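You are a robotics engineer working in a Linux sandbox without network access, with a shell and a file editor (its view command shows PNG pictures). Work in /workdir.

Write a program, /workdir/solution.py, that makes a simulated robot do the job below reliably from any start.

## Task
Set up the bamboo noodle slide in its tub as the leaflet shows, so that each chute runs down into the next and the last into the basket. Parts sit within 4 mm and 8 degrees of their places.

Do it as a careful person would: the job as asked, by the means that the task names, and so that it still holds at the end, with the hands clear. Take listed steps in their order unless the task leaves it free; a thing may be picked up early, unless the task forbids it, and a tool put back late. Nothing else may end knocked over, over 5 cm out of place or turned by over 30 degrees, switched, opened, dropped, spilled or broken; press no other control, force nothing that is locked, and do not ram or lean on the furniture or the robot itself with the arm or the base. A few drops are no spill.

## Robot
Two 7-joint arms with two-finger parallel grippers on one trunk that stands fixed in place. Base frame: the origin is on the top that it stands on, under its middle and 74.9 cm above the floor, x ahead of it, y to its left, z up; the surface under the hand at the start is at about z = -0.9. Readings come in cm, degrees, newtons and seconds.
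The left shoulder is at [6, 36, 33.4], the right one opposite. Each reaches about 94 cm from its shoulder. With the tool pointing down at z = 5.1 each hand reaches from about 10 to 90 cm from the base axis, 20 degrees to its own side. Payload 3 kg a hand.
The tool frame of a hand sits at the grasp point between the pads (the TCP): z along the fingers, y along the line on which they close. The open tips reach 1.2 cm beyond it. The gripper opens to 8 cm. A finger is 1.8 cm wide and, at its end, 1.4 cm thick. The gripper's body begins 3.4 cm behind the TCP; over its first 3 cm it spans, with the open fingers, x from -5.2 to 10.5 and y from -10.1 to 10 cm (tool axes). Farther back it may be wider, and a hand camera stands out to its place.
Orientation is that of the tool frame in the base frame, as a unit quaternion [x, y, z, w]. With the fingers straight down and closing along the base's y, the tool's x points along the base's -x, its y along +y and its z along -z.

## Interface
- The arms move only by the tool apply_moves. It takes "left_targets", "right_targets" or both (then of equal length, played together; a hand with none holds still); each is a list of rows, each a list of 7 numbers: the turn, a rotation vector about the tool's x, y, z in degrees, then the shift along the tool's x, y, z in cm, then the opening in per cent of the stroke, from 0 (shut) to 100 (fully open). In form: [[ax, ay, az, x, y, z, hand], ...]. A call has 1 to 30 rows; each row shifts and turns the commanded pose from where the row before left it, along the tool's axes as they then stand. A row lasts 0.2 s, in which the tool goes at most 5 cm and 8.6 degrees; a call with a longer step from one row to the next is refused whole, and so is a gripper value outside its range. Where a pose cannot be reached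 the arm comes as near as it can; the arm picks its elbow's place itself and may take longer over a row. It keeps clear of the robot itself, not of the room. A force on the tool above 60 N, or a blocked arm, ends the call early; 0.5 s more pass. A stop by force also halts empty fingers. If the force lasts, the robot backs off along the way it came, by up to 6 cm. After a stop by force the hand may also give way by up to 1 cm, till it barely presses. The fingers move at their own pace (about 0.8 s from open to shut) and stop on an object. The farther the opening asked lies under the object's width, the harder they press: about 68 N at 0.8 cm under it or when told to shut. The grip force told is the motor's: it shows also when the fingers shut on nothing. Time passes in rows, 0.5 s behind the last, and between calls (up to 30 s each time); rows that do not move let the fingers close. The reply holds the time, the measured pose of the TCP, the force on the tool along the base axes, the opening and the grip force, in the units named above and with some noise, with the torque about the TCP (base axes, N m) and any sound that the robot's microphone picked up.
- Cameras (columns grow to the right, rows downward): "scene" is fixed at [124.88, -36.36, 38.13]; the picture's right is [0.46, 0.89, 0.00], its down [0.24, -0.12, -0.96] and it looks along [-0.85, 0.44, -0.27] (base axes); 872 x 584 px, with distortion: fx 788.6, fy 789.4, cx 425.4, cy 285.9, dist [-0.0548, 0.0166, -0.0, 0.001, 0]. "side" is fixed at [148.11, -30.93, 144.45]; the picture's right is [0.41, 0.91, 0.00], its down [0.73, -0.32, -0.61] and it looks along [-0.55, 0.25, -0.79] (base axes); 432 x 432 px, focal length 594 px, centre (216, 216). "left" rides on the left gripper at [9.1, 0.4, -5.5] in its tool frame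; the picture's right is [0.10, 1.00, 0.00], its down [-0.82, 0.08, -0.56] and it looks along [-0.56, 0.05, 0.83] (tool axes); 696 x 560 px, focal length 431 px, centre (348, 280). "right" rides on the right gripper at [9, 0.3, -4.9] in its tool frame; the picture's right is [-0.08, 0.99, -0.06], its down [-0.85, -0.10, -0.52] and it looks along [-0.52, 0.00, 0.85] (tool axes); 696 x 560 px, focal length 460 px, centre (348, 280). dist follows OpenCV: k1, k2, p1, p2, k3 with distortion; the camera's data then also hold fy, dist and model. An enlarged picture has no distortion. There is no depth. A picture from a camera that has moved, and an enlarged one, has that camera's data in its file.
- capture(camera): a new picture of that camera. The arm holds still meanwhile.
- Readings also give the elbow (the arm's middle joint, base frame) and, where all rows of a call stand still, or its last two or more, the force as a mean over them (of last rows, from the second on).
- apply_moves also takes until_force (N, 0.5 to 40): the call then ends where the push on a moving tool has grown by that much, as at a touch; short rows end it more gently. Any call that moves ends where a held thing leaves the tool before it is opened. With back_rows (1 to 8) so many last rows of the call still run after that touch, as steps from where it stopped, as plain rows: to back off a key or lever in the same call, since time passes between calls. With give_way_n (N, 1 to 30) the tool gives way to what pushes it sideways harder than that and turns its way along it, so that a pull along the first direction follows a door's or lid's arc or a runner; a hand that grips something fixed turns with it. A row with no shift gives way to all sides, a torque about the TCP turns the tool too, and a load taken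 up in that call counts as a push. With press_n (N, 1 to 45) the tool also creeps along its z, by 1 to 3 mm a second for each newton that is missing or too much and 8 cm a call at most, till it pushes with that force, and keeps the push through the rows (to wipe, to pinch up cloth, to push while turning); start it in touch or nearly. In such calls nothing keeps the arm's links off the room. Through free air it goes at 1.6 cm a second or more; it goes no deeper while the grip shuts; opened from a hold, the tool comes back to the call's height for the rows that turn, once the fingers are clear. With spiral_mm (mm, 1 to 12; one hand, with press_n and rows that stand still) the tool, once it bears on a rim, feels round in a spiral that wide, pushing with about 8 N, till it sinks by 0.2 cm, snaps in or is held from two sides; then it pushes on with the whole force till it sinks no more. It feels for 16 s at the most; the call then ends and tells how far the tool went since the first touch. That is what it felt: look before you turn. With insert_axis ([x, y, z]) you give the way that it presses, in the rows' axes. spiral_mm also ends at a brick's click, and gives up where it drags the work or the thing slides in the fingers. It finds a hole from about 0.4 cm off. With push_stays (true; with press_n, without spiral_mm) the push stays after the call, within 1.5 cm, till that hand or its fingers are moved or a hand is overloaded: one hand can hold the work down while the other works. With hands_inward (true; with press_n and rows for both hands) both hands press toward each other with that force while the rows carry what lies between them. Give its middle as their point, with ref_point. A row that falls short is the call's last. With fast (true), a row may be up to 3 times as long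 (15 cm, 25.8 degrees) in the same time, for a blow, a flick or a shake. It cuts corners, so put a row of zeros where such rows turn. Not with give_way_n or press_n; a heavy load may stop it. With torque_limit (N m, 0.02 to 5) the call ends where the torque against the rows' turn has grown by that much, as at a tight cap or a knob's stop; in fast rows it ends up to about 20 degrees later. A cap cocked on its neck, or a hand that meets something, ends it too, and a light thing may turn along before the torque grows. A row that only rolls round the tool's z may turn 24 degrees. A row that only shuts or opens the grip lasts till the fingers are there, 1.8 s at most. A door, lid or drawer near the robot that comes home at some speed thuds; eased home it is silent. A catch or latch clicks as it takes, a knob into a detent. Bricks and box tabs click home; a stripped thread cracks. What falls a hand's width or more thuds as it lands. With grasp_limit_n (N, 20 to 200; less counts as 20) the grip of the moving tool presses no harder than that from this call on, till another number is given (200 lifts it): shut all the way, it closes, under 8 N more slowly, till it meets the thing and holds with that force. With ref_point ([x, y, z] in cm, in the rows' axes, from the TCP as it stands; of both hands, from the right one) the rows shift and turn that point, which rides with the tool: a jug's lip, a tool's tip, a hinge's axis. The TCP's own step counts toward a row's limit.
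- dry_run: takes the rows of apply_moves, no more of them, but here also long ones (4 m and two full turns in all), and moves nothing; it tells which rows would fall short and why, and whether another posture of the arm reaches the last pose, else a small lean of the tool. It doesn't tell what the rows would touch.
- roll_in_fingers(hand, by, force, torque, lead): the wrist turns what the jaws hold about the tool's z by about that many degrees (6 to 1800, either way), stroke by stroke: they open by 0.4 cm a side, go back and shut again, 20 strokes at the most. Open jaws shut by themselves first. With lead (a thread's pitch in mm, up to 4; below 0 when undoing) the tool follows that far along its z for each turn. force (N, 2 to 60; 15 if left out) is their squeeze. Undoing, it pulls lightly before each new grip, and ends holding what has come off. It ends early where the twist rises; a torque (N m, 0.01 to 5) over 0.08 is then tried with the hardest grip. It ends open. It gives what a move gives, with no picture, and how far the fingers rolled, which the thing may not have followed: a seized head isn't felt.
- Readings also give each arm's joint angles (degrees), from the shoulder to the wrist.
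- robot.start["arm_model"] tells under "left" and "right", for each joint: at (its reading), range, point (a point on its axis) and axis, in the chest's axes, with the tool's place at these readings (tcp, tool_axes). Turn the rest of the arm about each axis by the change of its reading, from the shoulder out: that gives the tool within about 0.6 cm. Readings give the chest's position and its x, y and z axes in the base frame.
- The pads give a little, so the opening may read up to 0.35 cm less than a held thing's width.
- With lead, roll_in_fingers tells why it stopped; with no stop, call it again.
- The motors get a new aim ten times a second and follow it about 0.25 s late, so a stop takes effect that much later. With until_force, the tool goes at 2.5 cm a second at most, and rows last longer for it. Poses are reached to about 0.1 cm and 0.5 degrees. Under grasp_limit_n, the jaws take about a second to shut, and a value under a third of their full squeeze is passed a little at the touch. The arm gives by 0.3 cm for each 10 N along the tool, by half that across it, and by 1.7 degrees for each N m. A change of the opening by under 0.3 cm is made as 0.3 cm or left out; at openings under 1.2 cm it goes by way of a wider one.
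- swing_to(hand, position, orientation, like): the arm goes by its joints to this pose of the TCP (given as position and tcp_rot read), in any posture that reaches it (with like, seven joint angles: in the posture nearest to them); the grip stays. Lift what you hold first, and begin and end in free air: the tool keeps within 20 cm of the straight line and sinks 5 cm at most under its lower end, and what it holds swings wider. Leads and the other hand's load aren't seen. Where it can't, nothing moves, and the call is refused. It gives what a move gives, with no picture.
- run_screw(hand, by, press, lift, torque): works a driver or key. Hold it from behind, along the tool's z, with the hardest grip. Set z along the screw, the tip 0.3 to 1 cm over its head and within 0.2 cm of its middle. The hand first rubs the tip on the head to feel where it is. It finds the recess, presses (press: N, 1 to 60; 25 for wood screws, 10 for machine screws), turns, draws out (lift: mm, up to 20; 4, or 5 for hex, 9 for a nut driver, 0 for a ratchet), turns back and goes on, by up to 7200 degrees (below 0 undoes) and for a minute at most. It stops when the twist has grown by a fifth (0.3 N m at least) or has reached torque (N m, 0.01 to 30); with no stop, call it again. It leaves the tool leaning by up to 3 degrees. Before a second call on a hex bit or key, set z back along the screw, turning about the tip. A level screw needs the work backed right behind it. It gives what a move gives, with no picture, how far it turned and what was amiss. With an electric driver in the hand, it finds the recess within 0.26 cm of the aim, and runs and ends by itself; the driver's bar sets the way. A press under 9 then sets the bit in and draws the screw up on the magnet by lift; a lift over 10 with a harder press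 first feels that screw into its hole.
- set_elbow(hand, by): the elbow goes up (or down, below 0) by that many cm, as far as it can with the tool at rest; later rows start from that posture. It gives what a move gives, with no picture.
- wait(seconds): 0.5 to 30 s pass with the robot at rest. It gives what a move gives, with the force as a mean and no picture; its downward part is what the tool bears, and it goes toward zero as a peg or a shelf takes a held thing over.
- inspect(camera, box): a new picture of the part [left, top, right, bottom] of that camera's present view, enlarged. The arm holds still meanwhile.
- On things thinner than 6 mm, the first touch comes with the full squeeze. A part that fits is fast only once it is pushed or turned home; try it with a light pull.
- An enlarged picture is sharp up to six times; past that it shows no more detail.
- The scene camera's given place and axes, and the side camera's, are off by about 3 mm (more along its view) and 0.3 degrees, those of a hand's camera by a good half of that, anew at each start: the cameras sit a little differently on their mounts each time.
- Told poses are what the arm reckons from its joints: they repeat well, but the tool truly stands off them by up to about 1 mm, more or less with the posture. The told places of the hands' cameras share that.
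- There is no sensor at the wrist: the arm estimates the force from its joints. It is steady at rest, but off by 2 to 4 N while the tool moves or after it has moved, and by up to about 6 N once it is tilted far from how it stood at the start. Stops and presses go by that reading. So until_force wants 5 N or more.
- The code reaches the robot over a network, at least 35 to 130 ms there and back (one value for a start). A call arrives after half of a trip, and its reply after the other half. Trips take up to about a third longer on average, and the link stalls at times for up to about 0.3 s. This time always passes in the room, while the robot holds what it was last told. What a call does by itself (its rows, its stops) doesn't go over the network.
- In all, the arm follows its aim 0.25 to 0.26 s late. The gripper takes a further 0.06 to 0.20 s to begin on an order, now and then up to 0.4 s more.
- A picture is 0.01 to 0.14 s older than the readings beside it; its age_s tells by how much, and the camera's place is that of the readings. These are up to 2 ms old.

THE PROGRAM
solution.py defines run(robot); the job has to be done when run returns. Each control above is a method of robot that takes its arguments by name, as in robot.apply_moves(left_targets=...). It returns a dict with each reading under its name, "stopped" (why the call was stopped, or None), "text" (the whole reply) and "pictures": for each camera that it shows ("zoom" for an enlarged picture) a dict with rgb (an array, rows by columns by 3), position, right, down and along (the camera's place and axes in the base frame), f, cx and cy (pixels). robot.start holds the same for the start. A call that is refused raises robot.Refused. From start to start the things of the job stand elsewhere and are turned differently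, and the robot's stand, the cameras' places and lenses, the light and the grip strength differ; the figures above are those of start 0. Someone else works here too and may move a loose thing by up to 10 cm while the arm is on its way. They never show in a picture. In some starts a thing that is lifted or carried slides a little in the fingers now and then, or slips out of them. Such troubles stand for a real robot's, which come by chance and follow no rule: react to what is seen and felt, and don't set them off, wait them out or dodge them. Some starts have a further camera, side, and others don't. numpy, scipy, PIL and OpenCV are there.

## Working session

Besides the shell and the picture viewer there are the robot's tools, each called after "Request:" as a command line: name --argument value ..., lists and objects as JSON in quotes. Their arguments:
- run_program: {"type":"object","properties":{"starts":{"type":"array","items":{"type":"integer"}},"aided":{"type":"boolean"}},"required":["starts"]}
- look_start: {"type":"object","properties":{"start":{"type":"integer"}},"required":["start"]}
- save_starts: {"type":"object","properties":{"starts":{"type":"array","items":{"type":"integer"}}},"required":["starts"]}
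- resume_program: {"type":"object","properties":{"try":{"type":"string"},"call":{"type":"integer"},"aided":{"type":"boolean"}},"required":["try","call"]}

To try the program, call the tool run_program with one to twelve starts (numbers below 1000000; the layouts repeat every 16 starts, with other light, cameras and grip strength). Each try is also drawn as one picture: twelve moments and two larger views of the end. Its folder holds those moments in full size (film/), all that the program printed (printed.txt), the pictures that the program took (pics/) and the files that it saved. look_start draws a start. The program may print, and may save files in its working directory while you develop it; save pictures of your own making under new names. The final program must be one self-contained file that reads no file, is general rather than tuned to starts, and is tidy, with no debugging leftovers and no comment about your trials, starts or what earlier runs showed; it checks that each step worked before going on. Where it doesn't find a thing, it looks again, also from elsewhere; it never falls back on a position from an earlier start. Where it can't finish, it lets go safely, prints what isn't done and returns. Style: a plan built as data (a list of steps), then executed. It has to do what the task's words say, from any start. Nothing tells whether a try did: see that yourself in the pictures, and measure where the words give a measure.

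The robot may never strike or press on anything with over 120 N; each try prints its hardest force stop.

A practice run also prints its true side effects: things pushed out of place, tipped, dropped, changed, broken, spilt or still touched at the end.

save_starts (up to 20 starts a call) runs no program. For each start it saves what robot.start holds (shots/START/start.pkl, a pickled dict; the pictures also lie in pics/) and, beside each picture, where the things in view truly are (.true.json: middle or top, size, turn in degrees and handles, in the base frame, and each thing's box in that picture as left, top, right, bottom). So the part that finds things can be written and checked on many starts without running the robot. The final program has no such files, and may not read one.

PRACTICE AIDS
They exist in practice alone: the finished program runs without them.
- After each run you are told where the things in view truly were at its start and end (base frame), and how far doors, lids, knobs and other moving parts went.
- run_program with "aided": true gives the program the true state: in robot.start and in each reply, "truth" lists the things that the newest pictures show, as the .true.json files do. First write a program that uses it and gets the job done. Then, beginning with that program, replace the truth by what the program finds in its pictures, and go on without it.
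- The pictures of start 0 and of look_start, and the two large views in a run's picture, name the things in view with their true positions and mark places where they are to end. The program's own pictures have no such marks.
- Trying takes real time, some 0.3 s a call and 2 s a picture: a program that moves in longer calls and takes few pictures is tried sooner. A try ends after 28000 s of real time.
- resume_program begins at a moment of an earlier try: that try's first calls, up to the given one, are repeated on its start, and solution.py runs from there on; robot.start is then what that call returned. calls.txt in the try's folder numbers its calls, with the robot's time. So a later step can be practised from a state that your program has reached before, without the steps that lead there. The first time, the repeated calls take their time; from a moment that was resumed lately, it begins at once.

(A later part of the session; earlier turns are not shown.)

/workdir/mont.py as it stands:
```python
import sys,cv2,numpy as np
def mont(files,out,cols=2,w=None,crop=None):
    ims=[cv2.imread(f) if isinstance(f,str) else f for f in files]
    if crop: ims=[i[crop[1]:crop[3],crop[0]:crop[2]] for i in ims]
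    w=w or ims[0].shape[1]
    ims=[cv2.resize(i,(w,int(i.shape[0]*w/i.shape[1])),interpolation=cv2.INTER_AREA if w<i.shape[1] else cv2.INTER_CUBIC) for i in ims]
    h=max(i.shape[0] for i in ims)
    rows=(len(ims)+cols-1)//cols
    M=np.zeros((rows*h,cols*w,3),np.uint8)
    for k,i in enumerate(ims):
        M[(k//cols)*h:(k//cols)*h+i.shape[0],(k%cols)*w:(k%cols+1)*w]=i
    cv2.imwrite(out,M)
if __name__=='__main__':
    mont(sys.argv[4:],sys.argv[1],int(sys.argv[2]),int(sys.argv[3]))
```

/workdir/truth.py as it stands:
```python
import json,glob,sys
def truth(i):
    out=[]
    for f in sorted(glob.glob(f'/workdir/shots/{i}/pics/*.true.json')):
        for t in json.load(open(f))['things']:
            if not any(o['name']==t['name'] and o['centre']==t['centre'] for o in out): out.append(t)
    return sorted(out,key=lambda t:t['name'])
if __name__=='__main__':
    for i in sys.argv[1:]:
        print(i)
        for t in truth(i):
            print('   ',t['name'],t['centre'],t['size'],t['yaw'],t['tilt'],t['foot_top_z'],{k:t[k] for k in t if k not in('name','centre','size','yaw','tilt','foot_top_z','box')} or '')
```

View /workdir/runs/027_start107/film.png

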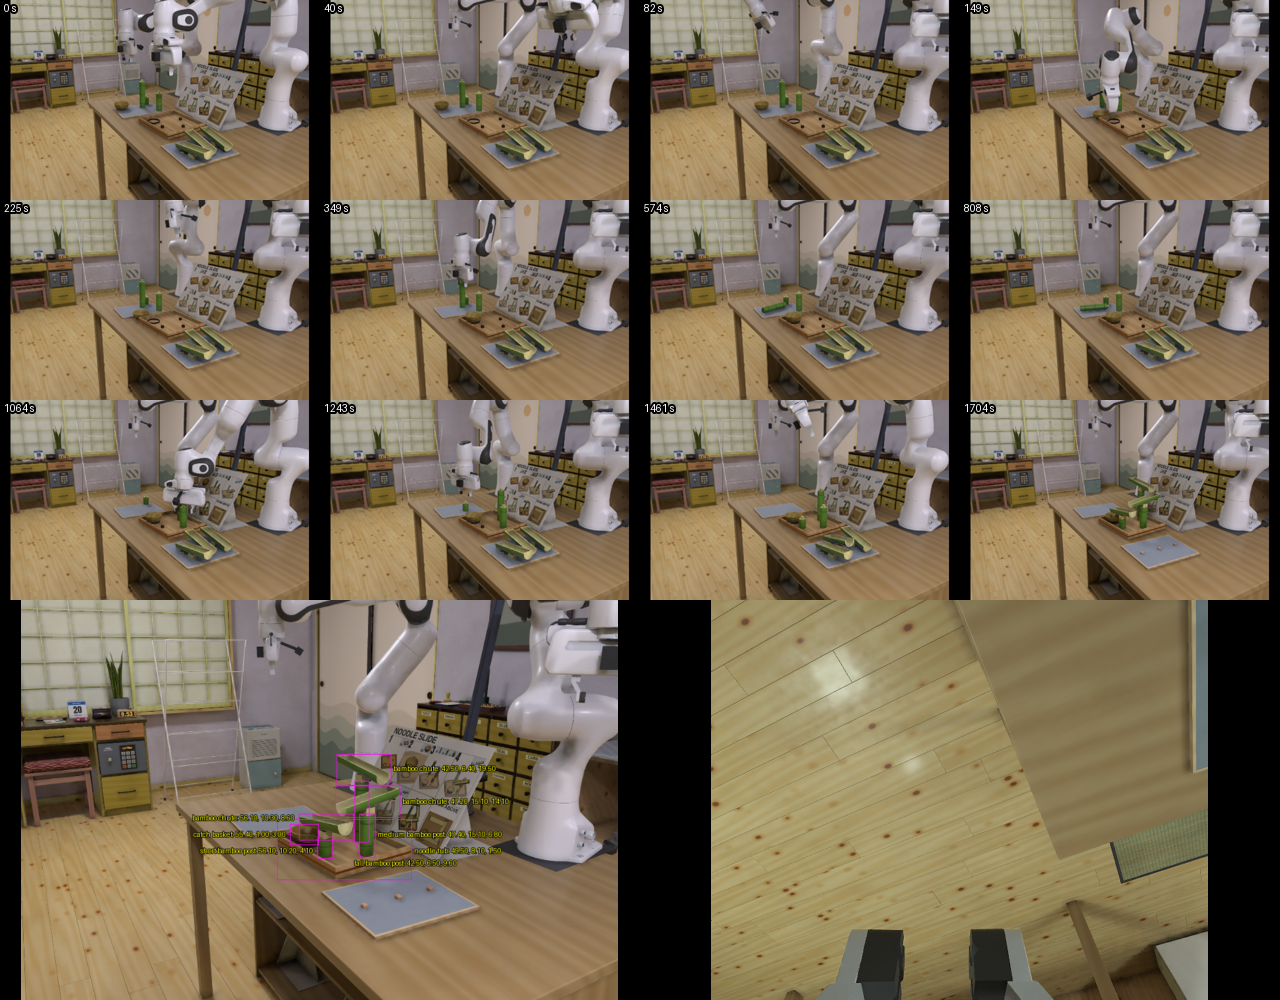

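Request:
run_program --starts '[112,113,114,115,116,1600,1601,1602,1603,1606,1613,1615]'

```text
start 112: the program ran to its end; ended at 746 s after 379 calls; force stops 0; side effects: none; picture: runs/028_start112/film.png
truly, at the start (base frame, cm): noodle tub middle [44.0, 12.1, 0.6], turned 108.0 degrees; catch basket middle [60.2, -10.0, 1.8], turned 65.0 degrees; short bamboo post middle [60.7, -23.4, 2.9], turned 82.0 degrees; bamboo chute middle [49.3, 42.2, 2.7], turned 134.0 degrees; medium bamboo post middle [44.4, -8.7, 5.8], turned -104.0 degrees; bamboo chute middle [44.2, 37.5, 2.7], turned -55.0 degrees; tall bamboo post middle [52.0, -17.7, 8.6], turned -9.0 degrees; bamboo chute middle [30.1, 37.9, 2.7], turned 171.0 degrees; bamboo post board middle [56.4, -13.9, -0.5], turned 111.0 degrees; chute board middle [43.5, 39.8, -0.2], turned 114.0 degrees; noodle slide leaflet middle [20.2, -0.5, 12.3], turned 112.0 degrees
truly, at the end (base frame, cm): noodle tub middle [44.0, 12.1, 0.6], turned 108.0 degrees; catch basket middle [51.9, 6.7, 2.3], turned 65.0 degrees; short bamboo post middle [50.0, 16.2, 3.4], turned 108.0 degrees; bamboo chute middle [39.7, 18.5, 13.7], turned 17.0 degrees; medium bamboo post middle [39.8, 18.5, 6.2], turned -73.0 degrees; bamboo chute middle [37.5, 8.3, 19.5], turned 107.0 degrees; tall bamboo post middle [37.4, 8.4, 9.1], turned 18.0 degrees; bamboo chute middle [50.0, 16.3, 8.0], turned -72.0 degrees
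truly, parts that move: blue gift box left inner wall turns from 90 (shut) to 0 (open) degrees: 0 at the start, 0 to 0 on the way, 0 at the end; blue gift box left front ear turns from 90 (shut) to 0 (open) degrees: -0 at the start, -0 to -0 on the way, -0 at the end; blue gift box left wall top turns from 90 (shut) to 0 (open) degrees: -0 at the start, -0 to -0 on the way, -0 at the end; blue gift box left outer wall turns from 90 (shut) to 0 (open) degrees: -0 at the start, -0 to -0 on the way, -0 at the end; blue gift box front wall turns from 90 (shut) to 0 (open) degrees: 0 at the start, 0 to 0 on the way, 0 at the end
Next: basket into the ring.
Looking again: the basket is not where it should be.
Next: basket into the ring.
Next: tall post onto its peg.
Next: medium post onto its peg.
Next: short post onto its peg.
Next: chute onto the short post, running into the basket.
Next: chute onto the medium post, running into the low chute.
Next: chute onto the tall post, running into the middle chute.
Looking again: the short post is no longer where it was.
Next: chute onto the tall post, running into the middle chute.
The slide is set up.

start 113: the program ran to its end; ended at 615 s after 323 calls; force stops 0; side effects: none; picture: runs/028_start113/film.png
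truly, at the start (base frame, cm): noodle tub middle [50.4, 5.3, 1.4], turned 72.0 degrees; catch basket middle [60.0, -26.8, 2.6], turned -63.0 degrees; short bamboo post middle [52.1, -30.8, 3.7], turned -127.0 degrees; bamboo chute middle [66.9, 31.5, 3.5], turned -123.0 degrees; medium bamboo post middle [45.7, -16.0, 6.5], turned 98.0 degrees; bamboo chute middle [60.4, 35.7, 3.5], turned -123.0 degrees; tall bamboo post middle [38.8, -25.1, 9.2], turned -90.0 degrees; bamboo chute middle [36.0, 32.6, 2.7], turned -4.0 degrees; bamboo post board middle [49.2, -23.3, 0.3], turned 69.0 degrees; noodle slide leaflet middle [22.7, 4.5, 13.2], turned 78.0 degrees; chute board middle [60.3, 35.6, 0.7], turned 57.0 degrees
truly, at the end (base frame, cm): noodle tub middle [50.4, 5.3, 1.4], turned 72.0 degrees; catch basket middle [53.5, -3.4, 3.0], turned 55.0 degrees; short bamboo post middle [57.4, 5.2, 4.1], turned -17.0 degrees; bamboo chute middle [43.0, 6.1, 19.8], turned 72.0 degrees; medium bamboo post middle [50.7, 12.8, 6.9], turned -18.0 degrees; bamboo chute middle [50.6, 12.8, 14.2], turned -18.0 degrees; tall bamboo post middle [43.1, 6.2, 9.6], turned -109.0 degrees; bamboo chute middle [57.4, 5.3, 8.6], turned -108.0 degrees
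Next: basket into the ring.
Next: tall post onto its peg.
Next: medium post onto its peg.
Next: short post onto its peg.
Looking again: the short post is not where it should be.
Next: short post onto its peg.
Next: chute onto the short post, running into the basket.
Next: chute onto the medium post, running into the low chute.
Next: chute onto the tall post, running into the middle chute.
The slide is set up.

start 114: the program ran to its end; ended at 506 s after 276 calls; force stops 0; side effects: none; picture: runs/028_start114/film.png
truly, at the start (base frame, cm): noodle tub middle [50.1, 3.9, 1.4], turned 79.0 degrees; catch basket middle [53.6, -19.8, 2.8], turned 96.0 degrees; short bamboo post middle [44.8, -31.0, 3.9], turned 164.0 degrees; bamboo chute middle [66.0, 29.9, 3.6], turned -120.0 degrees; medium bamboo post middle [36.6, -23.9, 6.8], turned 64.0 degrees; bamboo chute middle [59.7, 36.9, 3.6], turned -123.0 degrees; tall bamboo post middle [38.4, -18.3, 9.7], turned -141.0 degrees; bamboo chute middle [38.0, 37.7, 2.8], turned 149.0 degrees; bamboo post board middle [48.0, -22.6, 0.3], turned 78.0 degrees; noodle slide leaflet middle [24.3, 7.6, 13.1], turned 81.0 degrees
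truly, at the end (base frame, cm): noodle tub middle [50.1, 3.9, 1.4], turned 79.0 degrees; catch basket middle [54.6, -4.6, 3.1], turned -126.0 degrees; short bamboo post middle [57.4, 4.6, 4.2], turned -101.0 degrees; bamboo chute middle [57.5, 4.7, 9.0], turned -101.0 degrees; medium bamboo post middle [49.5, 11.7, 7.1], turned 79.0 degrees; bamboo chute middle [49.3, 11.7, 14.8], turned -11.0 degrees; tall bamboo post middle [42.5, 3.8, 10.0], turned -101.0 degrees; bamboo chute middle [42.4, 3.7, 20.6], turned 79.0 degrees
Next: basket into the ring.
Next: tall post onto its peg.
Next: medium post onto its peg.
Next: short post onto its peg.
Next: chute onto the short post, running into the basket.
Next: chute onto the medium post, running into the low chute.
Next: chute onto the tall post, running into the middle chute.
The slide is set up.

start 115: the program ran to its end; ended at 1188 s after 586 calls; force stops 0; side effects: none; picture: runs/028_start115/film.png
truly, at the start (base frame, cm): noodle tub middle [47.7, 17.2, 0.6], turned 99.0 degrees; catch basket middle [46.5, -17.1, 1.8], turned -120.0 degrees; short bamboo post middle [57.7, -20.5, 2.9], turned -145.0 degrees; bamboo chute middle [46.6, 51.2, 2.7], turned 120.0 degrees; medium bamboo post middle [39.2, -1.3, 5.8], turned 5.0 degrees; bamboo chute middle [38.5, 45.4, 2.7], turned -67.0 degrees; tall bamboo post middle [47.1, -3.7, 8.6], turned 63.0 degrees; bamboo chute middle [30.5, 39.7, 2.7], turned -75.0 degrees; bamboo post board middle [50.1, -11.4, -0.6], turned 81.0 degrees
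truly, at the end (base frame, cm): noodle tub middle [47.7, 17.2, 0.6], turned 99.0 degrees; catch basket middle [54.7, 10.8, 2.2], turned 105.0 degrees; short bamboo post middle [54.1, 20.3, 3.3], turned 9.0 degrees; bamboo chute middle [54.1, 20.4, 8.0], turned -81.0 degrees; medium bamboo post middle [44.4, 24.1, 6.2], turned -81.0 degrees; bamboo chute middle [40.7, 14.4, 19.4], turned 99.0 degrees; tall bamboo post middle [40.6, 14.5, 9.0], turned 98.0 degrees; bamboo chute middle [44.3, 24.1, 13.7], turned 9.0 degrees; chute board middle [38.5, 45.4, -0.2], turned 113.0 degrees
Next: basket into the ring.
Next: tall post onto its peg.
Next: medium post onto its peg.
Looking again: stopped in row 30 (left hand): the held thing left the tool; the commanded pose is now the measured one.
Next: medium post onto its peg.
Looking again: stopped in row 12 (left hand): the held thing left the tool; the commanded pose is now the measured one.
Next: medium post onto its peg.
Next: medium post onto its peg.
Next: medium post onto its peg.
Looking again: stopped in row 5 (right hand): the held thing left the tool; the commanded pose is now the measured one.
Next: medium post onto its peg.
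Looking again: stopped in row 29 (left hand): the held thing left the tool; the commanded pose is now the measured one.
Next: medium post onto its peg.
Next: short post onto its peg.
Next: chute onto the short post, running into the basket.
Next: chute onto the medium post, running into the low chute.
Next: chute onto the tall post, running into the middle chute.
The slide is set up.

start 116: the program ran to its end; ended at 960 s after 471 calls; force stops 0; side effects: none; picture: runs/028_start116/film.png
truly, at the start (base frame, cm): noodle tub middle [50.4, 16.0, 0.9], turned 87.0 degrees; catch basket middle [61.2, -8.1, 2.1], turned 50.0 degrees; short bamboo post middle [50.5, -20.3, 3.1], turned 180.0 degrees; bamboo chute middle [60.2, 42.0, 2.9], turned 84.0 degrees; medium bamboo post middle [44.3, -12.6, 6.0], turned -39.0 degrees; bamboo chute middle [52.3, 43.9, 2.9], turned -102.0 degrees; tall bamboo post middle [42.7, -17.5, 8.8], turned -113.0 degrees; bamboo chute middle [35.4, 41.5, 2.2], turned -16.0 degrees; bamboo post board middle [51.7, -13.9, -0.3], turned 87.0 degrees; noodle slide leaflet middle [22.2, 8.1, 12.6], turned 96.0 degrees; chute board middle [52.3, 43.8, 0.1], turned 78.0 degrees
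truly, at the end (base frame, cm): noodle tub middle [50.3, 16.0, 0.9], turned 87.0 degrees; catch basket middle [55.7, 8.4, 2.5], turned 93.0 degrees; short bamboo post middle [57.2, 17.7, 3.6], turned 177.0 degrees; bamboo chute middle [57.2, 17.8, 8.2], turned -93.0 degrees; medium bamboo post middle [48.7, 23.4, 6.4], turned 178.0 degrees; bamboo chute middle [48.6, 23.4, 13.8], turned -3.0 degrees; tall bamboo post middle [43.0, 14.9, 9.2], turned -92.0 degrees; bamboo chute middle [43.1, 14.8, 19.4], turned 88.0 degrees
Next: basket into the ring.
Looking again: the basket is not where it should be.
Next: basket into the ring.
Next: tall post onto its peg.
Next: medium post onto its peg.
Next: short post onto its peg.
Next: chute onto the short post, running into the basket.
Next: chute onto the medium post, running into the low chute.
Looking again: stopped in row 1 (left hand): the held thing left the tool; the commanded pose is now the measured one.
Next: chute onto the medium post, running into the low chute.
Looking again: stopped in row 16 (left hand): the held thing left the tool; the commanded pose is now the measured one.
Next: chute onto the medium post, running into the low chute.
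Next: chute onto the medium post, running into the low chute.
Next: chute onto the tall post, running into the middle chute.
The slide is set up.

start 1600: the program ran to its end; ended at 637 s after 333 calls; force stops 0; side effects: none; picture: runs/028_start1600/film.png
truly, at the start (base frame, cm): noodle tub middle [44.0, 12.1, 0.6], turned 108.0 degrees; catch basket middle [60.2, -10.0, 1.8], turned 65.0 degrees; short bamboo post middle [60.7, -23.4, 2.9], turned 82.0 degrees; bamboo chute middle [49.3, 42.2, 2.7], turned 134.0 degrees; medium bamboo post middle [44.4, -8.7, 5.8], turned -104.0 degrees; bamboo chute middle [44.3, 37.5, 2.7], turned -55.0 degrees; tall bamboo post middle [52.0, -17.7, 8.6], turned -9.0 degrees; bamboo chute middle [30.1, 37.9, 2.7], turned 171.0 degrees; bamboo post board middle [56.4, -13.9, -0.5], turned 111.0 degrees; chute board middle [43.5, 39.7, -0.2], turned 114.0 degrees; noodle slide leaflet middle [20.2, -0.5, 12.3], turned 112.0 degrees
truly, at the end (base frame, cm): noodle tub middle [44.0, 12.1, 0.6], turned 108.0 degrees; catch basket middle [52.0, 6.7, 2.3], turned 103.0 degrees; short bamboo post middle [50.0, 16.1, 3.4], turned -162.0 degrees; bamboo chute middle [39.7, 18.4, 13.7], turned 18.0 degrees; medium bamboo post middle [39.8, 18.5, 6.2], turned -71.0 degrees; bamboo chute middle [37.5, 8.3, 19.5], turned 107.0 degrees; tall bamboo post middle [37.4, 8.4, 9.1], turned 20.0 degrees; bamboo chute middle [50.0, 16.3, 8.0], turned -72.0 degrees
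Next: basket into the ring.
Next: tall post onto its peg.
Looking again: stopped in row 5 (left hand): the held thing left the tool; the commanded pose is now the measured one.
Next: tall post onto its peg.
Next: medium post onto its peg.
Next: short post onto its peg.
Next: chute onto the short post, running into the basket.
Next: chute onto the medium post, running into the low chute.
Next: chute onto the tall post, running into the middle chute.
The slide is set up.

start 1601: the program ran to its end; ended at 514 s after 274 calls; force stops 0; side effects: none; picture: runs/028_start1601/film.png
truly, at the start (base frame, cm): noodle tub middle [50.4, 5.3, 1.4], turned 72.0 degrees; catch basket middle [60.0, -26.8, 2.6], turned -63.0 degrees; short bamboo post middle [52.1, -30.8, 3.7], turned -127.0 degrees; bamboo chute middle [66.9, 31.5, 3.5], turned -123.0 degrees; medium bamboo post middle [45.7, -16.0, 6.5], turned 98.0 degrees; bamboo chute middle [60.4, 35.7, 3.5], turned -123.0 degrees; tall bamboo post middle [38.8, -25.1, 9.2], turned -90.0 degrees; bamboo chute middle [36.0, 32.6, 2.7], turned -4.0 degrees; bamboo post board middle [49.2, -23.3, 0.3], turned 69.0 degrees; chute board middle [60.3, 35.6, 0.7], turned 57.0 degrees; noodle slide leaflet middle [22.7, 4.5, 13.2], turned 78.0 degrees
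truly, at the end (base frame, cm): noodle tub middle [50.4, 5.3, 1.4], turned 72.0 degrees; catch basket middle [53.5, -3.4, 3.0], turned 55.0 degrees; short bamboo post middle [57.4, 5.2, 4.1], turned 72.0 degrees; bamboo chute middle [43.1, 6.1, 19.8], turned 72.0 degrees; medium bamboo post middle [50.7, 12.8, 6.9], turned -19.0 degrees; bamboo chute middle [50.6, 12.8, 14.2], turned -18.0 degrees; tall bamboo post middle [43.1, 6.2, 9.6], turned -108.0 degrees; bamboo chute middle [57.5, 5.3, 8.6], turned -108.0 degrees
Next: basket into the ring.
Next: tall post onto its peg.
Next: medium post onto its peg.
Next: short post onto its peg.
Next: chute onto the short post, running into the basket.
Next: chute onto the medium post, running into the low chute.
Next: chute onto the tall post, running into the middle chute.
The slide is set up.

start 1602: the program ran to its end; ended at 485 s after 265 calls; force stops 0; side effects: none; picture: runs/028_start1602/film.png
truly, at the start (base frame, cm): noodle tub middle [50.1, 3.9, 1.4], turned 79.0 degrees; catch basket middle [53.6, -19.8, 2.8], turned 96.0 degrees; short bamboo post middle [44.8, -31.0, 3.9], turned 164.0 degrees; bamboo chute middle [66.0, 29.9, 3.6], turned -120.0 degrees; medium bamboo post middle [36.6, -23.9, 6.8], turned 64.0 degrees; bamboo chute middle [59.7, 36.9, 3.6], turned -123.0 degrees; tall bamboo post middle [38.4, -18.3, 9.7], turned -141.0 degrees; bamboo chute middle [38.0, 37.7, 2.8], turned 149.0 degrees; bamboo post board middle [48.0, -22.6, 0.3], turned 78.0 degrees; chute board middle [59.6, 36.8, 0.7], turned 57.0 degrees; noodle slide leaflet middle [24.3, 7.6, 13.1], turned 81.0 degrees
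truly, at the end (base frame, cm): noodle tub middle [50.1, 3.9, 1.4], turned 79.0 degrees; catch basket middle [54.6, -4.7, 3.1], turned -125.0 degrees; short bamboo post middle [57.4, 4.6, 4.2], turned 169.0 degrees; bamboo chute middle [57.5, 4.7, 9.0], turned -101.0 degrees; medium bamboo post middle [49.5, 11.7, 7.1], turned 80.0 degrees; bamboo chute middle [49.4, 11.7, 14.8], turned -11.0 degrees; tall bamboo post middle [42.4, 3.9, 10.0], turned -99.0 degrees; bamboo chute middle [42.4, 3.7, 20.6], turned 79.0 degrees
Next: basket into the ring.
Next: tall post onto its peg.
Next: medium post onto its peg.
Next: short post onto its peg.
Next: chute onto the short post, running into the basket.
Next: chute onto the medium post, running into the low chute.
Next: chute onto the tall post, running into the middle chute.
The slide is set up.

start 1603: the program ran to its end; ended at 490 s after 269 calls; force stops 0; side effects: none; picture: runs/028_start1603/film.png
truly, at the start (base frame, cm): noodle tub middle [47.7, 17.2, 0.6], turned 99.0 degrees; catch basket middle [46.5, -17.1, 1.8], turned -120.0 degrees; short bamboo post middle [57.7, -20.5, 2.9], turned -145.0 degrees; bamboo chute middle [46.6, 51.2, 2.7], turned 120.0 degrees; medium bamboo post middle [39.2, -1.3, 5.8], turned 5.0 degrees; bamboo chute middle [38.5, 45.4, 2.7], turned -67.0 degrees; tall bamboo post middle [47.1, -3.7, 8.6], turned 63.0 degrees; bamboo chute middle [30.5, 39.7, 2.7], turned -75.0 degrees; bamboo post board middle [50.1, -11.4, -0.6], turned 81.0 degrees; chute board middle [38.5, 45.4, -0.2], turned 113.0 degrees; noodle slide leaflet middle [16.3, 5.7, 12.3], turned 104.0 degrees
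truly, at the end (base frame, cm): noodle tub middle [47.7, 17.2, 0.6], turned 99.0 degrees; catch basket middle [54.7, 10.7, 2.2], turned 102.0 degrees; short bamboo post middle [54.1, 20.3, 3.3], turned -81.0 degrees; bamboo chute middle [54.1, 20.4, 8.0], turned -81.0 degrees; medium bamboo post middle [44.5, 24.1, 6.2], turned -81.0 degrees; bamboo chute middle [40.7, 14.4, 19.4], turned 99.0 degrees; tall bamboo post middle [40.7, 14.5, 9.0], turned 99.0 degrees; bamboo chute middle [44.4, 24.0, 13.7], turned 9.0 degrees; chute board middle [38.5, 45.4, -0.2], turned 113.0 degrees
Next: basket into the ring.
Next: tall post onto its peg.
Next: medium post onto its peg.
Next: short post onto its peg.
Next: chute onto the short post, running into the basket.
Next: chute onto the medium post, running into the low chute.
Next: chute onto the tall post, running into the middle chute.
The slide is set up.

start 1606: the program ran to its end; ended at 484 s after 261 calls; force stops 0; side effects: none; picture: runs/028_start1606/film.png
truly, at the start (base frame, cm): noodle tub middle [49.6, 13.6, 0.8], turned 92.0 degrees; catch basket middle [65.0, -14.8, 2.0], turned 35.0 degrees; short bamboo post middle [45.5, -28.3, 3.1], turned -123.0 degrees; bamboo chute middle [60.4, 41.9, 2.8], turned 92.0 degrees; medium bamboo post middle [44.0, -12.7, 6.0], turned 141.0 degrees; bamboo chute middle [49.4, 41.8, 2.8], turned -93.0 degrees; tall bamboo post middle [50.6, -10.5, 8.9], turned 78.0 degrees; bamboo chute middle [22.8, 39.3, 2.1], turned 159.0 degrees; bamboo post board middle [55.2, -17.8, -0.4], turned 102.0 degrees; noodle slide leaflet middle [19.4, 5.6, 12.4], turned 101.0 degrees
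truly, at the end (base frame, cm): noodle tub middle [49.6, 13.6, 0.8], turned 92.0 degrees; catch basket middle [55.8, 6.1, 2.4], turned 178.0 degrees; short bamboo post middle [56.6, 15.8, 3.5], turned -89.0 degrees; bamboo chute middle [56.6, 15.9, 8.3], turned -89.0 degrees; medium bamboo post middle [47.3, 21.0, 6.4], turned 2.0 degrees; bamboo chute middle [47.2, 21.0, 14.1], turned 2.0 degrees; tall bamboo post middle [42.2, 11.9, 9.3], turned 93.0 degrees; bamboo chute middle [42.2, 11.8, 19.9], turned 91.0 degrees
Next: basket into the ring.
Next: tall post onto its peg.
Next: medium post onto its peg.
Next: short post onto its peg.
Next: chute onto the short post, running into the basket.
Next: chute onto the medium post, running into the low chute.
Next: chute onto the tall post, running into the middle chute.
The slide is set up.

start 1613: the program ran to its end; ended at 991 s after 474 calls; force stops 0; side effects: none; picture: runs/028_start1613/film.png
truly, at the start (base frame, cm): noodle tub middle [43.0, 15.5, 0.8], turned 108.0 degrees; catch basket middle [57.5, -8.5, 2.0], turned -23.0 degrees; short bamboo post middle [59.2, -16.7, 3.2], turned -86.0 degrees; bamboo chute middle [52.5, 44.5, 3.0], turned 79.0 degrees; medium bamboo post middle [37.6, -8.5, 6.1], turned 150.0 degrees; bamboo chute middle [38.9, 47.5, 3.0], turned 92.0 degrees; tall bamboo post middle [37.7, -15.1, 9.0], turned 84.0 degrees; bamboo chute middle [23.4, 46.2, 1.2], turned 131.0 degrees; bamboo post board middle [48.4, -11.8, -0.4], turned 103.0 degrees; noodle slide leaflet middle [17.8, 4.5, 12.5], turned 105.0 degrees
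truly, at the end (base frame, cm): noodle tub middle [43.0, 15.5, 0.8], turned 108.0 degrees; catch basket middle [51.2, 9.9, 2.5], turned 34.0 degrees; short bamboo post middle [49.1, 19.6, 3.6], turned 18.0 degrees; bamboo chute middle [49.0, 19.7, 8.4], turned -72.0 degrees; medium bamboo post middle [38.6, 22.0, 6.6], turned -163.0 degrees; bamboo chute middle [38.5, 22.0, 14.3], turned 18.0 degrees; tall bamboo post middle [36.2, 11.7, 9.5], turned 107.0 degrees; bamboo chute middle [23.4, 46.2, 1.2], turned 131.0 degrees; chute board middle [40.7, 45.7, 0.0], turned 99.0 degrees
Next: basket into the ring.
Next: tall post onto its peg.
Next: medium post onto its peg.
Looking again: stopped in row 8 (right hand): the held thing left the tool; the commanded pose is now the measured one.
Next: medium post onto its peg.
Next: short post onto its peg.
Next: chute onto the short post, running into the basket.
Next: chute onto the medium post, running into the low chute.
Next: chute onto the tall post, running into the middle chute.
Looking again: its part is out of sight or out of reach.
Next: chute onto the tall post, running into the middle chute.
Looking again: its part is out of sight or out of reach.
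Next: chute onto the tall post, running into the middle chute.
Looking again: its part is out of sight or out of reach.
Next: chute onto the tall post, running into the middle chute.
Looking again: its part is out of sight or out of reach.
Next: chute onto the tall post, running into the middle chute.
Not done: chute onto the tall post, running into the middle chute

start 1615: the program ran to its end; ended at 892 s after 456 calls; force stops 0; side effects: none; picture: runs/028_start1615/film.png
truly, at the start (base frame, cm): noodle tub middle [51.0, 8.3, 1.3], turned 78.0 degrees; catch basket middle [59.5, -19.6, 2.6], turned -18.0 degrees; short bamboo post middle [69.3, -35.0, 1.5], turned 29.0 degrees; bamboo chute middle [55.1, 40.9, 3.4], turned 94.0 degrees; medium bamboo post middle [49.1, -21.3, 6.6], turned -84.0 degrees; bamboo chute middle [48.7, 39.8, 3.4], turned 99.0 degrees; tall bamboo post middle [48.1, -12.4, 9.5], turned -174.0 degrees; bamboo chute middle [37.1, 41.3, 3.4], turned -72.0 degrees; bamboo post board middle [54.5, -20.3, 0.1], turned 89.0 degrees; chute board middle [48.7, 39.9, 0.5], turned 99.0 degrees
truly, at the end (base frame, cm): noodle tub middle [51.0, 8.3, 1.3], turned 78.0 degrees; catch basket middle [55.3, -0.4, 3.0], turned 104.0 degrees; short bamboo post middle [58.3, 8.9, 4.1], turned 79.0 degrees; bamboo chute middle [50.3, 16.1, 14.7], turned -12.0 degrees; medium bamboo post middle [50.4, 16.1, 7.0], turned -100.0 degrees; bamboo chute middle [43.3, 8.3, 20.5], turned 78.0 degrees; tall bamboo post middle [43.3, 8.4, 9.9], turned 168.0 degrees; bamboo chute middle [58.3, 9.1, 8.9], turned -102.0 degrees
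Next: basket into the ring.
Next: tall post onto its peg.
Next: medium post onto its peg.
Next: short post onto its peg.
Next: short post onto its peg.
Next: chute onto the short post, running into the basket.
Next: chute onto the medium post, running into the low chute.
Next: chute onto the tall post, running into the middle chute.
Looking again: stopped in row 8 (left hand): the held thing left the tool; the commanded pose is now the measured one.
Next: chute onto the tall post, running into the middle chute.
Looking again: stopped in row 6 (left hand): the held thing left the tool; the commanded pose is now the measured one.
Next: chute onto the tall post, running into the middle chute.
Next: chute onto the tall post, running into the middle chute.
The slide is set up.
```

```bash
cd /workdir && sed -n 30,60p dev/lr.py && ls shots | tr '\n' ' ' && sed -n 235,275p runs/028_start1613/calls.txt | tr '\n' ';'
```

```text
def files(run):
    return sorted((f for f in glob.glob(f'/workdir/runs/{run}/pics/*.json') if '/000_' not in f),key=lambda f:int(os.path.basename(f).split('_')[0]))
def surveys(run):
    """lists of files: runs of >=6 hand pictures and the zoom after them"""
    out,cur=[],[]
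    for f in files(run):
        if f.endswith('zoom.json'):
            if len(cur)>=6: out.append(cur+[f])
            cur=[]
        else: cur.append(f)
    return out
def load(run,k=0):
    sc,n=scene_of(run)
    return sc,[view_of(sc,f) for f in surveys(run)[k]],n
def true_of(th,n): return min(truth(n),key=lambda x:np.linalg.norm(np.array(x['centre'])-th.middle))
def near(th,n):
    x=true_of(th,n)
    per={'basket':1,'chute':360,'tub':360}.get(th.kind,90)
    return f"{th.kind[:3]} {th.score:.2f} {np.linalg.norm(th.middle-x['centre']):.2f}/{wrap(heading(th.T[:3,0])-x['yaw'],per):.0f}"
RUNS=[f'011_start{n}' for n in (32,33,34,36,37,38,39,40,41,42,44,45)]+[f'008_start{n}' for n in [0,17,2,3,20,5,6,23,9,13,30,47]]
0 1 10 11 12 13 14 15 16 17 18 19 2 20 21 22 23 24 25 26 27 28 29 3 30 31 32 33 34 36 37 38 39 4 40 41 42 43 44 45 46 47 48 49 5 50 51 52 53 54 55 56 57 58 6 61 62 64 65 68 7 72 73 74 75 77 8 81 86 9 93 94 235 472.3 s apply_moves;236 475.4 s apply_moves;237 477.5 s dry_run;238 481.9 s apply_moves;239 481.9 s capture;240 482.0 s inspect;241 482.6 s inspect;242 483.8 s apply_moves;243 484.8 s apply_moves;244 485.8 s apply_moves;245 486.7 s apply_moves;246 490.3 s apply_moves;247 490.4 s capture;248 490.5 s inspect;249 492.1 s apply_moves;250 493.7 s apply_moves;251 494.4 s dry_run;252 500.9 s apply_moves;253 503.3 s apply_moves;254 503.4 s capture;255 503.5 s inspect;256 505.9 s apply_moves;257 506.9 s apply_moves;258 507.9 s apply_moves;259 508.9 s apply_moves;260 511.4 s apply_moves;261 511.5 s capture;262 511.6 s inspect;263 514.2 s apply_moves;264 516.2 s apply_moves;265 516.2 s capture;266 516.3 s inspect;267 518.1 s dry_run;268 523.4 s apply_moves;269 523.8 s dry_run;270 529.8 s apply_moves;271 529.9 s capture;272 530.0 s inspect;273 530.4 s inspect;274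 531.6 s apply_moves;275 532.6 s apply_moves;
```

Request:
save_starts --starts '[1613,109,112]'

```text
shots/1613: start.pkl, pics/000_scene.true.json, pics/000_right.true.json, pics/000_left.true.json, pics/000_side.true.json
shots/109: start.pkl, pics/000_scene.true.json, pics/000_right.true.json, pics/000_left.true.json, pics/000_side.true.json
shots/112: start.pkl, pics/000_scene.true.json, pics/000_right.true.json, pics/000_left.true.json, pics/000_side.true.json
```

View /workdir/runs/028_start1613/film.png

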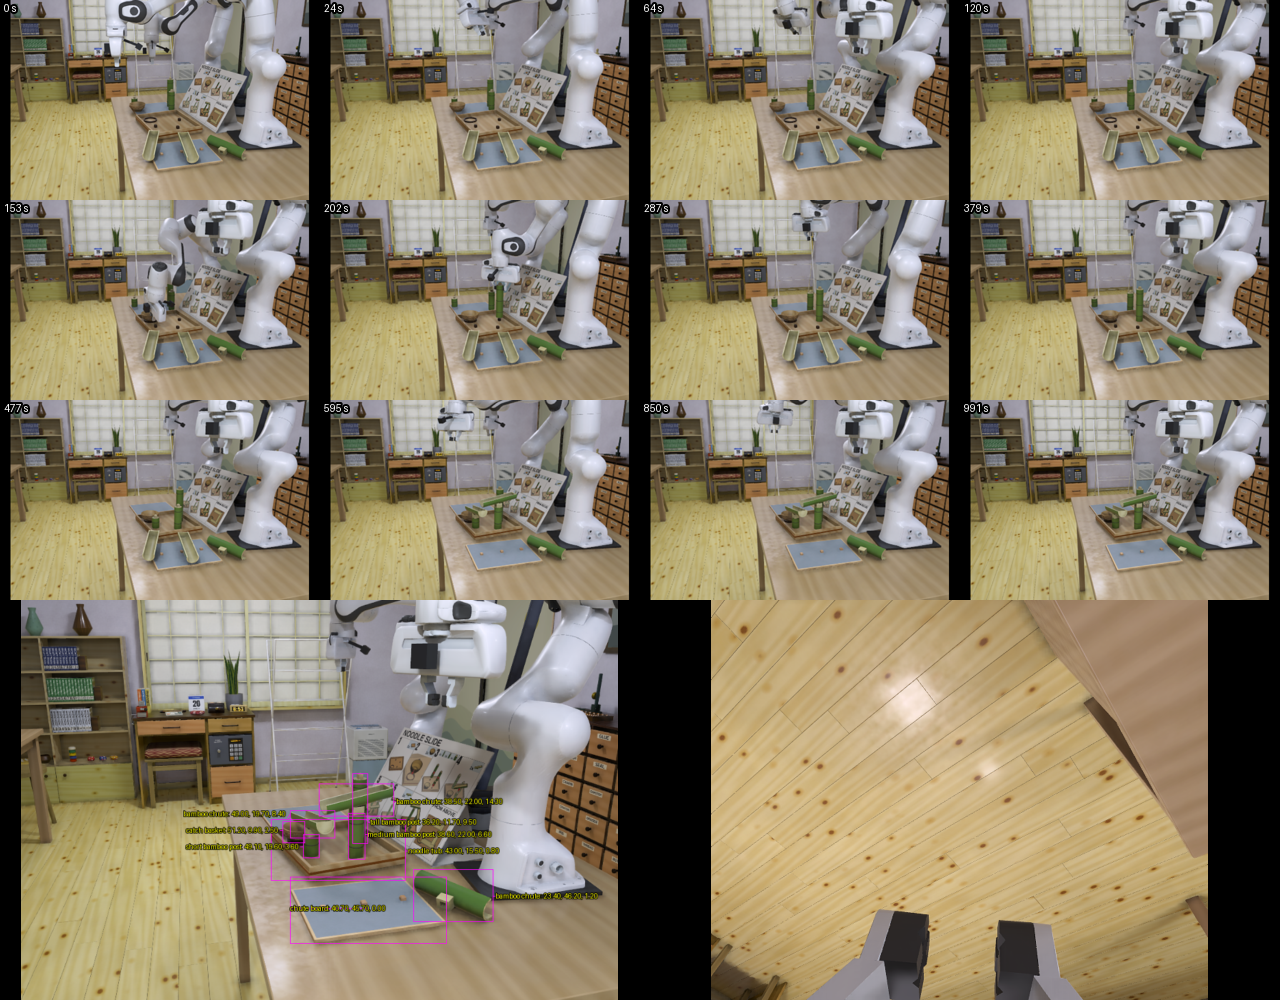

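```bash
cd /workdir && cat src/40_search.py
```

```text
# ---------------------------------------------------------------- finding things anywhere on the table

CELL, LAYER, WAYS = 0.4, 0.8, 8
FIRST_CELL, CELLS = np.array([0.0, -74.0]), (230, 370)    # the area within reach of the arms
SURE, LIKELY = 0.5, 0.42    # scores at which a find is taken at once, and when nothing better turns up


def pixel_rays(view, step=1):
    u, v = ((np.arange(0, n, step) + (step - 1) / 2 - c) / view.f for n, c in zip(view.extent, view.centre))
    return np.dstack([*np.meshgrid(u, v), np.ones((len(v), len(u)))])


def open_pixels(view, others=()):
    """1 where the view shows the table and what is on it, 0 where something is in the way."""
    rays, eye = pixel_rays(view, 8) @ view.T[:3, :3].T, view.T[:3, 3]
    ground = eye + rays * (eye[2] + 2) / np.maximum(-rays[..., 2:], 0.1)
    seen = view.sees(ground.reshape(-1, 3), others).reshape(rays.shape[:2]).astype(np.float32)
    return cv2.resize(cv2.erode(seen, np.ones((3, 3))), tuple(view.extent))


def marks(view):
    """For each pixel: how much it looks like a level edge that runs in each of the WAYS, and how green it is."""
    level = cv2.blur(view.rgb, (7, 7)) + 20
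    dx, dy = (cv2.Sobel(view.rgb, -1, *order, scale=0.25) / level @ CONTRAST for order in ((1, 0), (0, 1)))
    xx, yy, xy = np.sum(dx * dx, 2), np.sum(dy * dy, 2), np.sum(dx * dy, 2)
    slope = np.arctan2(2 * xy, xx - yy) / 2
    across = np.dstack([np.cos(slope), np.sin(slope)])
    normal = np.dstack([across, -np.sum(across * pixel_rays(view)[..., :2], 2)]) @ view.T[:3, :3].T
    way = np.arctan2(normal[..., :1], -normal[..., 1:2]) - np.arange(WAYS) * np.pi / WAYS
    clear = (xx + yy) / (xx + yy + (4 * FAINT_EDGE) ** 2)
    edges = clear[..., None] * np.maximum(np.cos(2 * way.astype(np.float32)), 0) ** 2
    edges = cv2.blur(cv2.dilate(edges, np.ones((3, 3))), (3, 3))
    return np.dstack([edges - cv2.blur(edges, (31, 31)), cv2.blur(is_green(view.rgb), (3, 3))])


def from_above(view, image, z):
    """The view's image, laid on the cells of a level plane: rows go along x, columns along y."""
    lens = np.array([[view.f, 0, view.centre[0]], [0, view.f, view.centre[1]], [0, 0, 1]])
    plane = np.array([[0, CELL, FIRST_CELL[0]], [CELL, 0, FIRST_CELL[1]], [0, 0, z], [0, 0, 1]])
    return cv2.warpPerspective(image, lens @ inverse(view.T)[:3] @ plane, CELLS[::-1],
                               flags=cv2.INTER_LINEAR | cv2.WARP_INVERSE_MAP)


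def stencil(thing):
    """The points at which the thing leaves marks when seen from above, and which mark each leaves."""
    shape, rotation = thing.shape, thing.T[:3, :3]
    index = shape.outline(thing.inward(thing.middle + [1, 2, 60]))[0]
    index = index[np.abs(shape.edge_ways[index] @ rotation[2]) < 0.5]
    ways = shape.edge_ways[index] @ rotation.T
    green = shape.cloud[((shape.paint == GREEN) & (shape.normals @ rotation[2] > -0.05))[shape.cloud_faces]][::7]
    points = thing.outward(np.r_[shape.edge_points[index], green])
    kinds = np.r_[np.arctan2(ways[:, 1], ways[:, 0]) * WAYS / np.pi, np.full(len(green), np.nan)]
    some = np.linspace(0, len(points) - 1, min(len(points), 120)).astype(int)
    return points[some], kinds[some]


class Volume:
    """The marks that the views agree on, in layers of cells over the table; known things are left out."""

    def __init__(self, views, heights, known=()):
        self.heights = np.asarray(heights)
        total = np.zeros((len(heights), *CELLS, WAYS + 2), np.float32)
        for view in views:
            seen = open_pixels(view, known)[..., None]
            image = np.dstack([marks(view) * seen, seen])
            for layer, z in zip(total, heights):
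                layer += from_above(view, image, z)
        self.marks = np.ascontiguousarray((total[..., :-1] / (total[..., -1:] + 0.7)).transpose(0, 3, 1, 2))

    def guesses(self, models, yaws, count, levels=1):
        """The best places and yaws for the models, which are given at the table's origin, up to levels layers high."""
        found = []
        for model in models:
            points, kinds = stencil(model)
            layers = np.abs(points[:, 2:] - self.heights).argmin(1)
            for yaw in yaws:
                cells = (carry(turn("z", yaw), points)[:, :2] / CELL).round().astype(int)
                channels = np.nan_to_num((kinds + yaw * WAYS / 180).round() % WAYS, nan=WAYS).astype(int)
                rows, columns = self.marks.shape[2:] - np.ptp(cells, axis=0)
                votes = np.zeros((min(levels, len(self.heights) - layers.max()), rows, columns), np.float32)
                for (i, j), layer, channel in zip(cells - cells.min(0), layers, channels):
                    votes += self.marks[layer:layer + len(votes), channel, i:i + rows, j:j + columns]
                for _ in range(5):
                    level, i, j = np.unravel_index(votes.argmax(), votes.shape)
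                    place = shift(*FIRST_CELL + ([i, j] - cells.min(0)) * CELL, level * LAYER)
                    found.append((votes[level, i, j] / len(points), model.at(place @ turn("z", yaw) @ model.T)))
                    votes[:, max(i - 8, 0):i + 9, max(j - 8, 0):j + 9] = -np.inf
        kept = []
        for _, guess in sorted(found, key=lambda entry: -entry[0]):
            if all(np.greater(apart(guess.T, other.T), (1.5, 25)).any() for other in kept):
                kept.append(guess)
                if len(kept) == count:
                    break
        return kept


def find_tub(views, before, parts):
    """Finds the tub; the first time, also the size of the kit and the table's height."""
    models = [before.at(shift(z=before.T[2, 3]))] if before else [
        Thing("tub", SHAPES["tub"], shift(z=z), size) for size in np.arange(0.9, 1.11, 0.04) for z in (-1.2, -0.4, 0.4)]
    guesses = Volume(views, np.arange(-2, 5, LAYER)).guesses(models, range(0, 360, 3), 5)
    tub = best_fit(guesses + copies([before]), views, parts, resize=not before)
    return best_fit(jogged(tub), views, parts, COARSE[2:], resize=not before)


def jogged(tub):
    """The tub and copies of it a rim's width aside, since the rim's two edges are easily mixed up."""
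    return [tub.at(tub.T @ shift(x, y)) for x, y in [(0, 0), *itertools.product((-0.6, 0.6), repeat=2)]]


def find_leaflet(views, before, tub, parts):
    """Finds the leaflet by its level edges. The table's edge looks like them, so the back half gets its own search."""
    model = Thing("leaflet", SHAPES["leaflet"], shift(z=tub.T[2, 3]))
    volume = Volume(views, [model.corners[:, 2].min(), model.corners[:, 2].max()], [tub])
    guesses = volume.guesses([model], range(-60, 61, 2), 3) + copies([before])
    volume.marks[:, :, int((tub.T[0, 3] - FIRST_CELL[0]) / CELL):] = 0
    guesses += volume.guesses([model], range(-60, 61, 2), 6)
    return best_fit(guesses, views, [tub, *parts], (2, 1.4) + COARSE)


def copies(things):
    return [thing.at(thing.T) for thing in things if thing]


def overlap(a, b):
    return np.mean(cKDTree(a.cloud).query(b.cloud, distance_upper_bound=0.5)[0] < 1) > 0.12


def possible(part, tub, leaflet):
    """Whether a part can be there: it isn't sunk into the table or the tub, nor behind the leaflet's face."""
    corners = tub.inward(part.corners)
    floor = TUB_FLOOR * np.all(np.abs(corners[:, :2]) < TUB, axis=1)
    return np.all(corners[:, 2] > floor - 0.9) and not leaflet.hides(part.middle + [30, 0, 100], part.middle[None])[0]


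def find_parts(close, far, tub, leaflet, known, hints):
    """Finds the parts of the kit that aren't known: at the hinted poses or standing, else lying, else in any pose."""
    views, table = close + far, tub.T[2, 3]
    parts, doubtful = list(known), []
    for attitudes, levels, least in ((STANDING, 3, SURE), (FALLEN, 3, SURE), (LODGED, 14, LIKELY)):
        wanted = KIT - Counter(part.kind for part in parts)
        if not wanted:
            break
        volume = Volume(close, table + np.arange(0, 24, LAYER), [leaflet, *parts])
        guesses = copies(hints) if attitudes is STANDING else []
        for kind, count in wanted.items():
            for attitude in attitudes[kind]:
                model = resting(Thing(kind, SHAPES[kind], attitude, tub.size), 0, 0, table)
                yaws = range(0, 360, 6) if model.tilt > 1 or kind == "chute" else [0]
                guesses += volume.guesses([model], yaws, 1 + 2 * count, levels)
        guesses = [best_fit([guess], views, [tub, leaflet, *parts]) for guess in guesses]
        doubtful += [guess for guess in guesses if possible(guess, tub, leaflet)]
        while doubtful := [guess for guess in doubtful if wanted[guess.kind] and guess.score > 0.2
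                           and not any(overlap(part, guess) for part in parts)]:
            best = max(doubtful, key=lambda guess: judge(guess, views, [tub, leaflet, *parts]))
            if best.kind == "chute":
                turn_to_wall(best, views, [tub, leaflet, *parts])
            if refit(best, views, [tub, leaflet, *parts]) < least:
                break
            parts.append(best)
            wanted[best.kind] -= 1
    return parts


def find_boards(views, table, parts):
    """The blue boards that the parts are laid out on. The one with the chutes has a row of pegs."""
    def way_to_chutes(frame):
        return sum(np.linalg.norm(part.middle[:2] - frame[0]) for part in parts if part.kind == "chute")

    blue = sum(from_above(view, (view.rgb[..., 2] > 1.12 * view.rgb[..., 0] + 2) * open_pixels(view), table + BOARD)
               for view in views)
    labels, count = ndimage.label(ndimage.binary_closing(ndimage.binary_opening(blue > 1.5), iterations=8))
    frames = [cv2.minAreaRect(np.float32(FIRST_CELL + np.argwhere(labels == k + 1) * CELL)) for k in range(count)]
    boards = []
    for middle, sides, yaw in sorted(frames, key=way_to_chutes):
        width, length = np.sort(sides) + 1.4
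        if width > 15 and length < 33:
            faces = block(length / 2, width / 2, BOARD)
            for x in () if boards else (-length / 3, 0, length / 3):
                faces += block(0.7, 0.7, BOARD, at=shift(x, 0, BOARD))
            T = shift(*middle, table) @ turn("z", yaw + 90 * (sides[0] < sides[1]))
            boards.append(Thing("board", Shape(faces, 0.6), T))
    return boards
```

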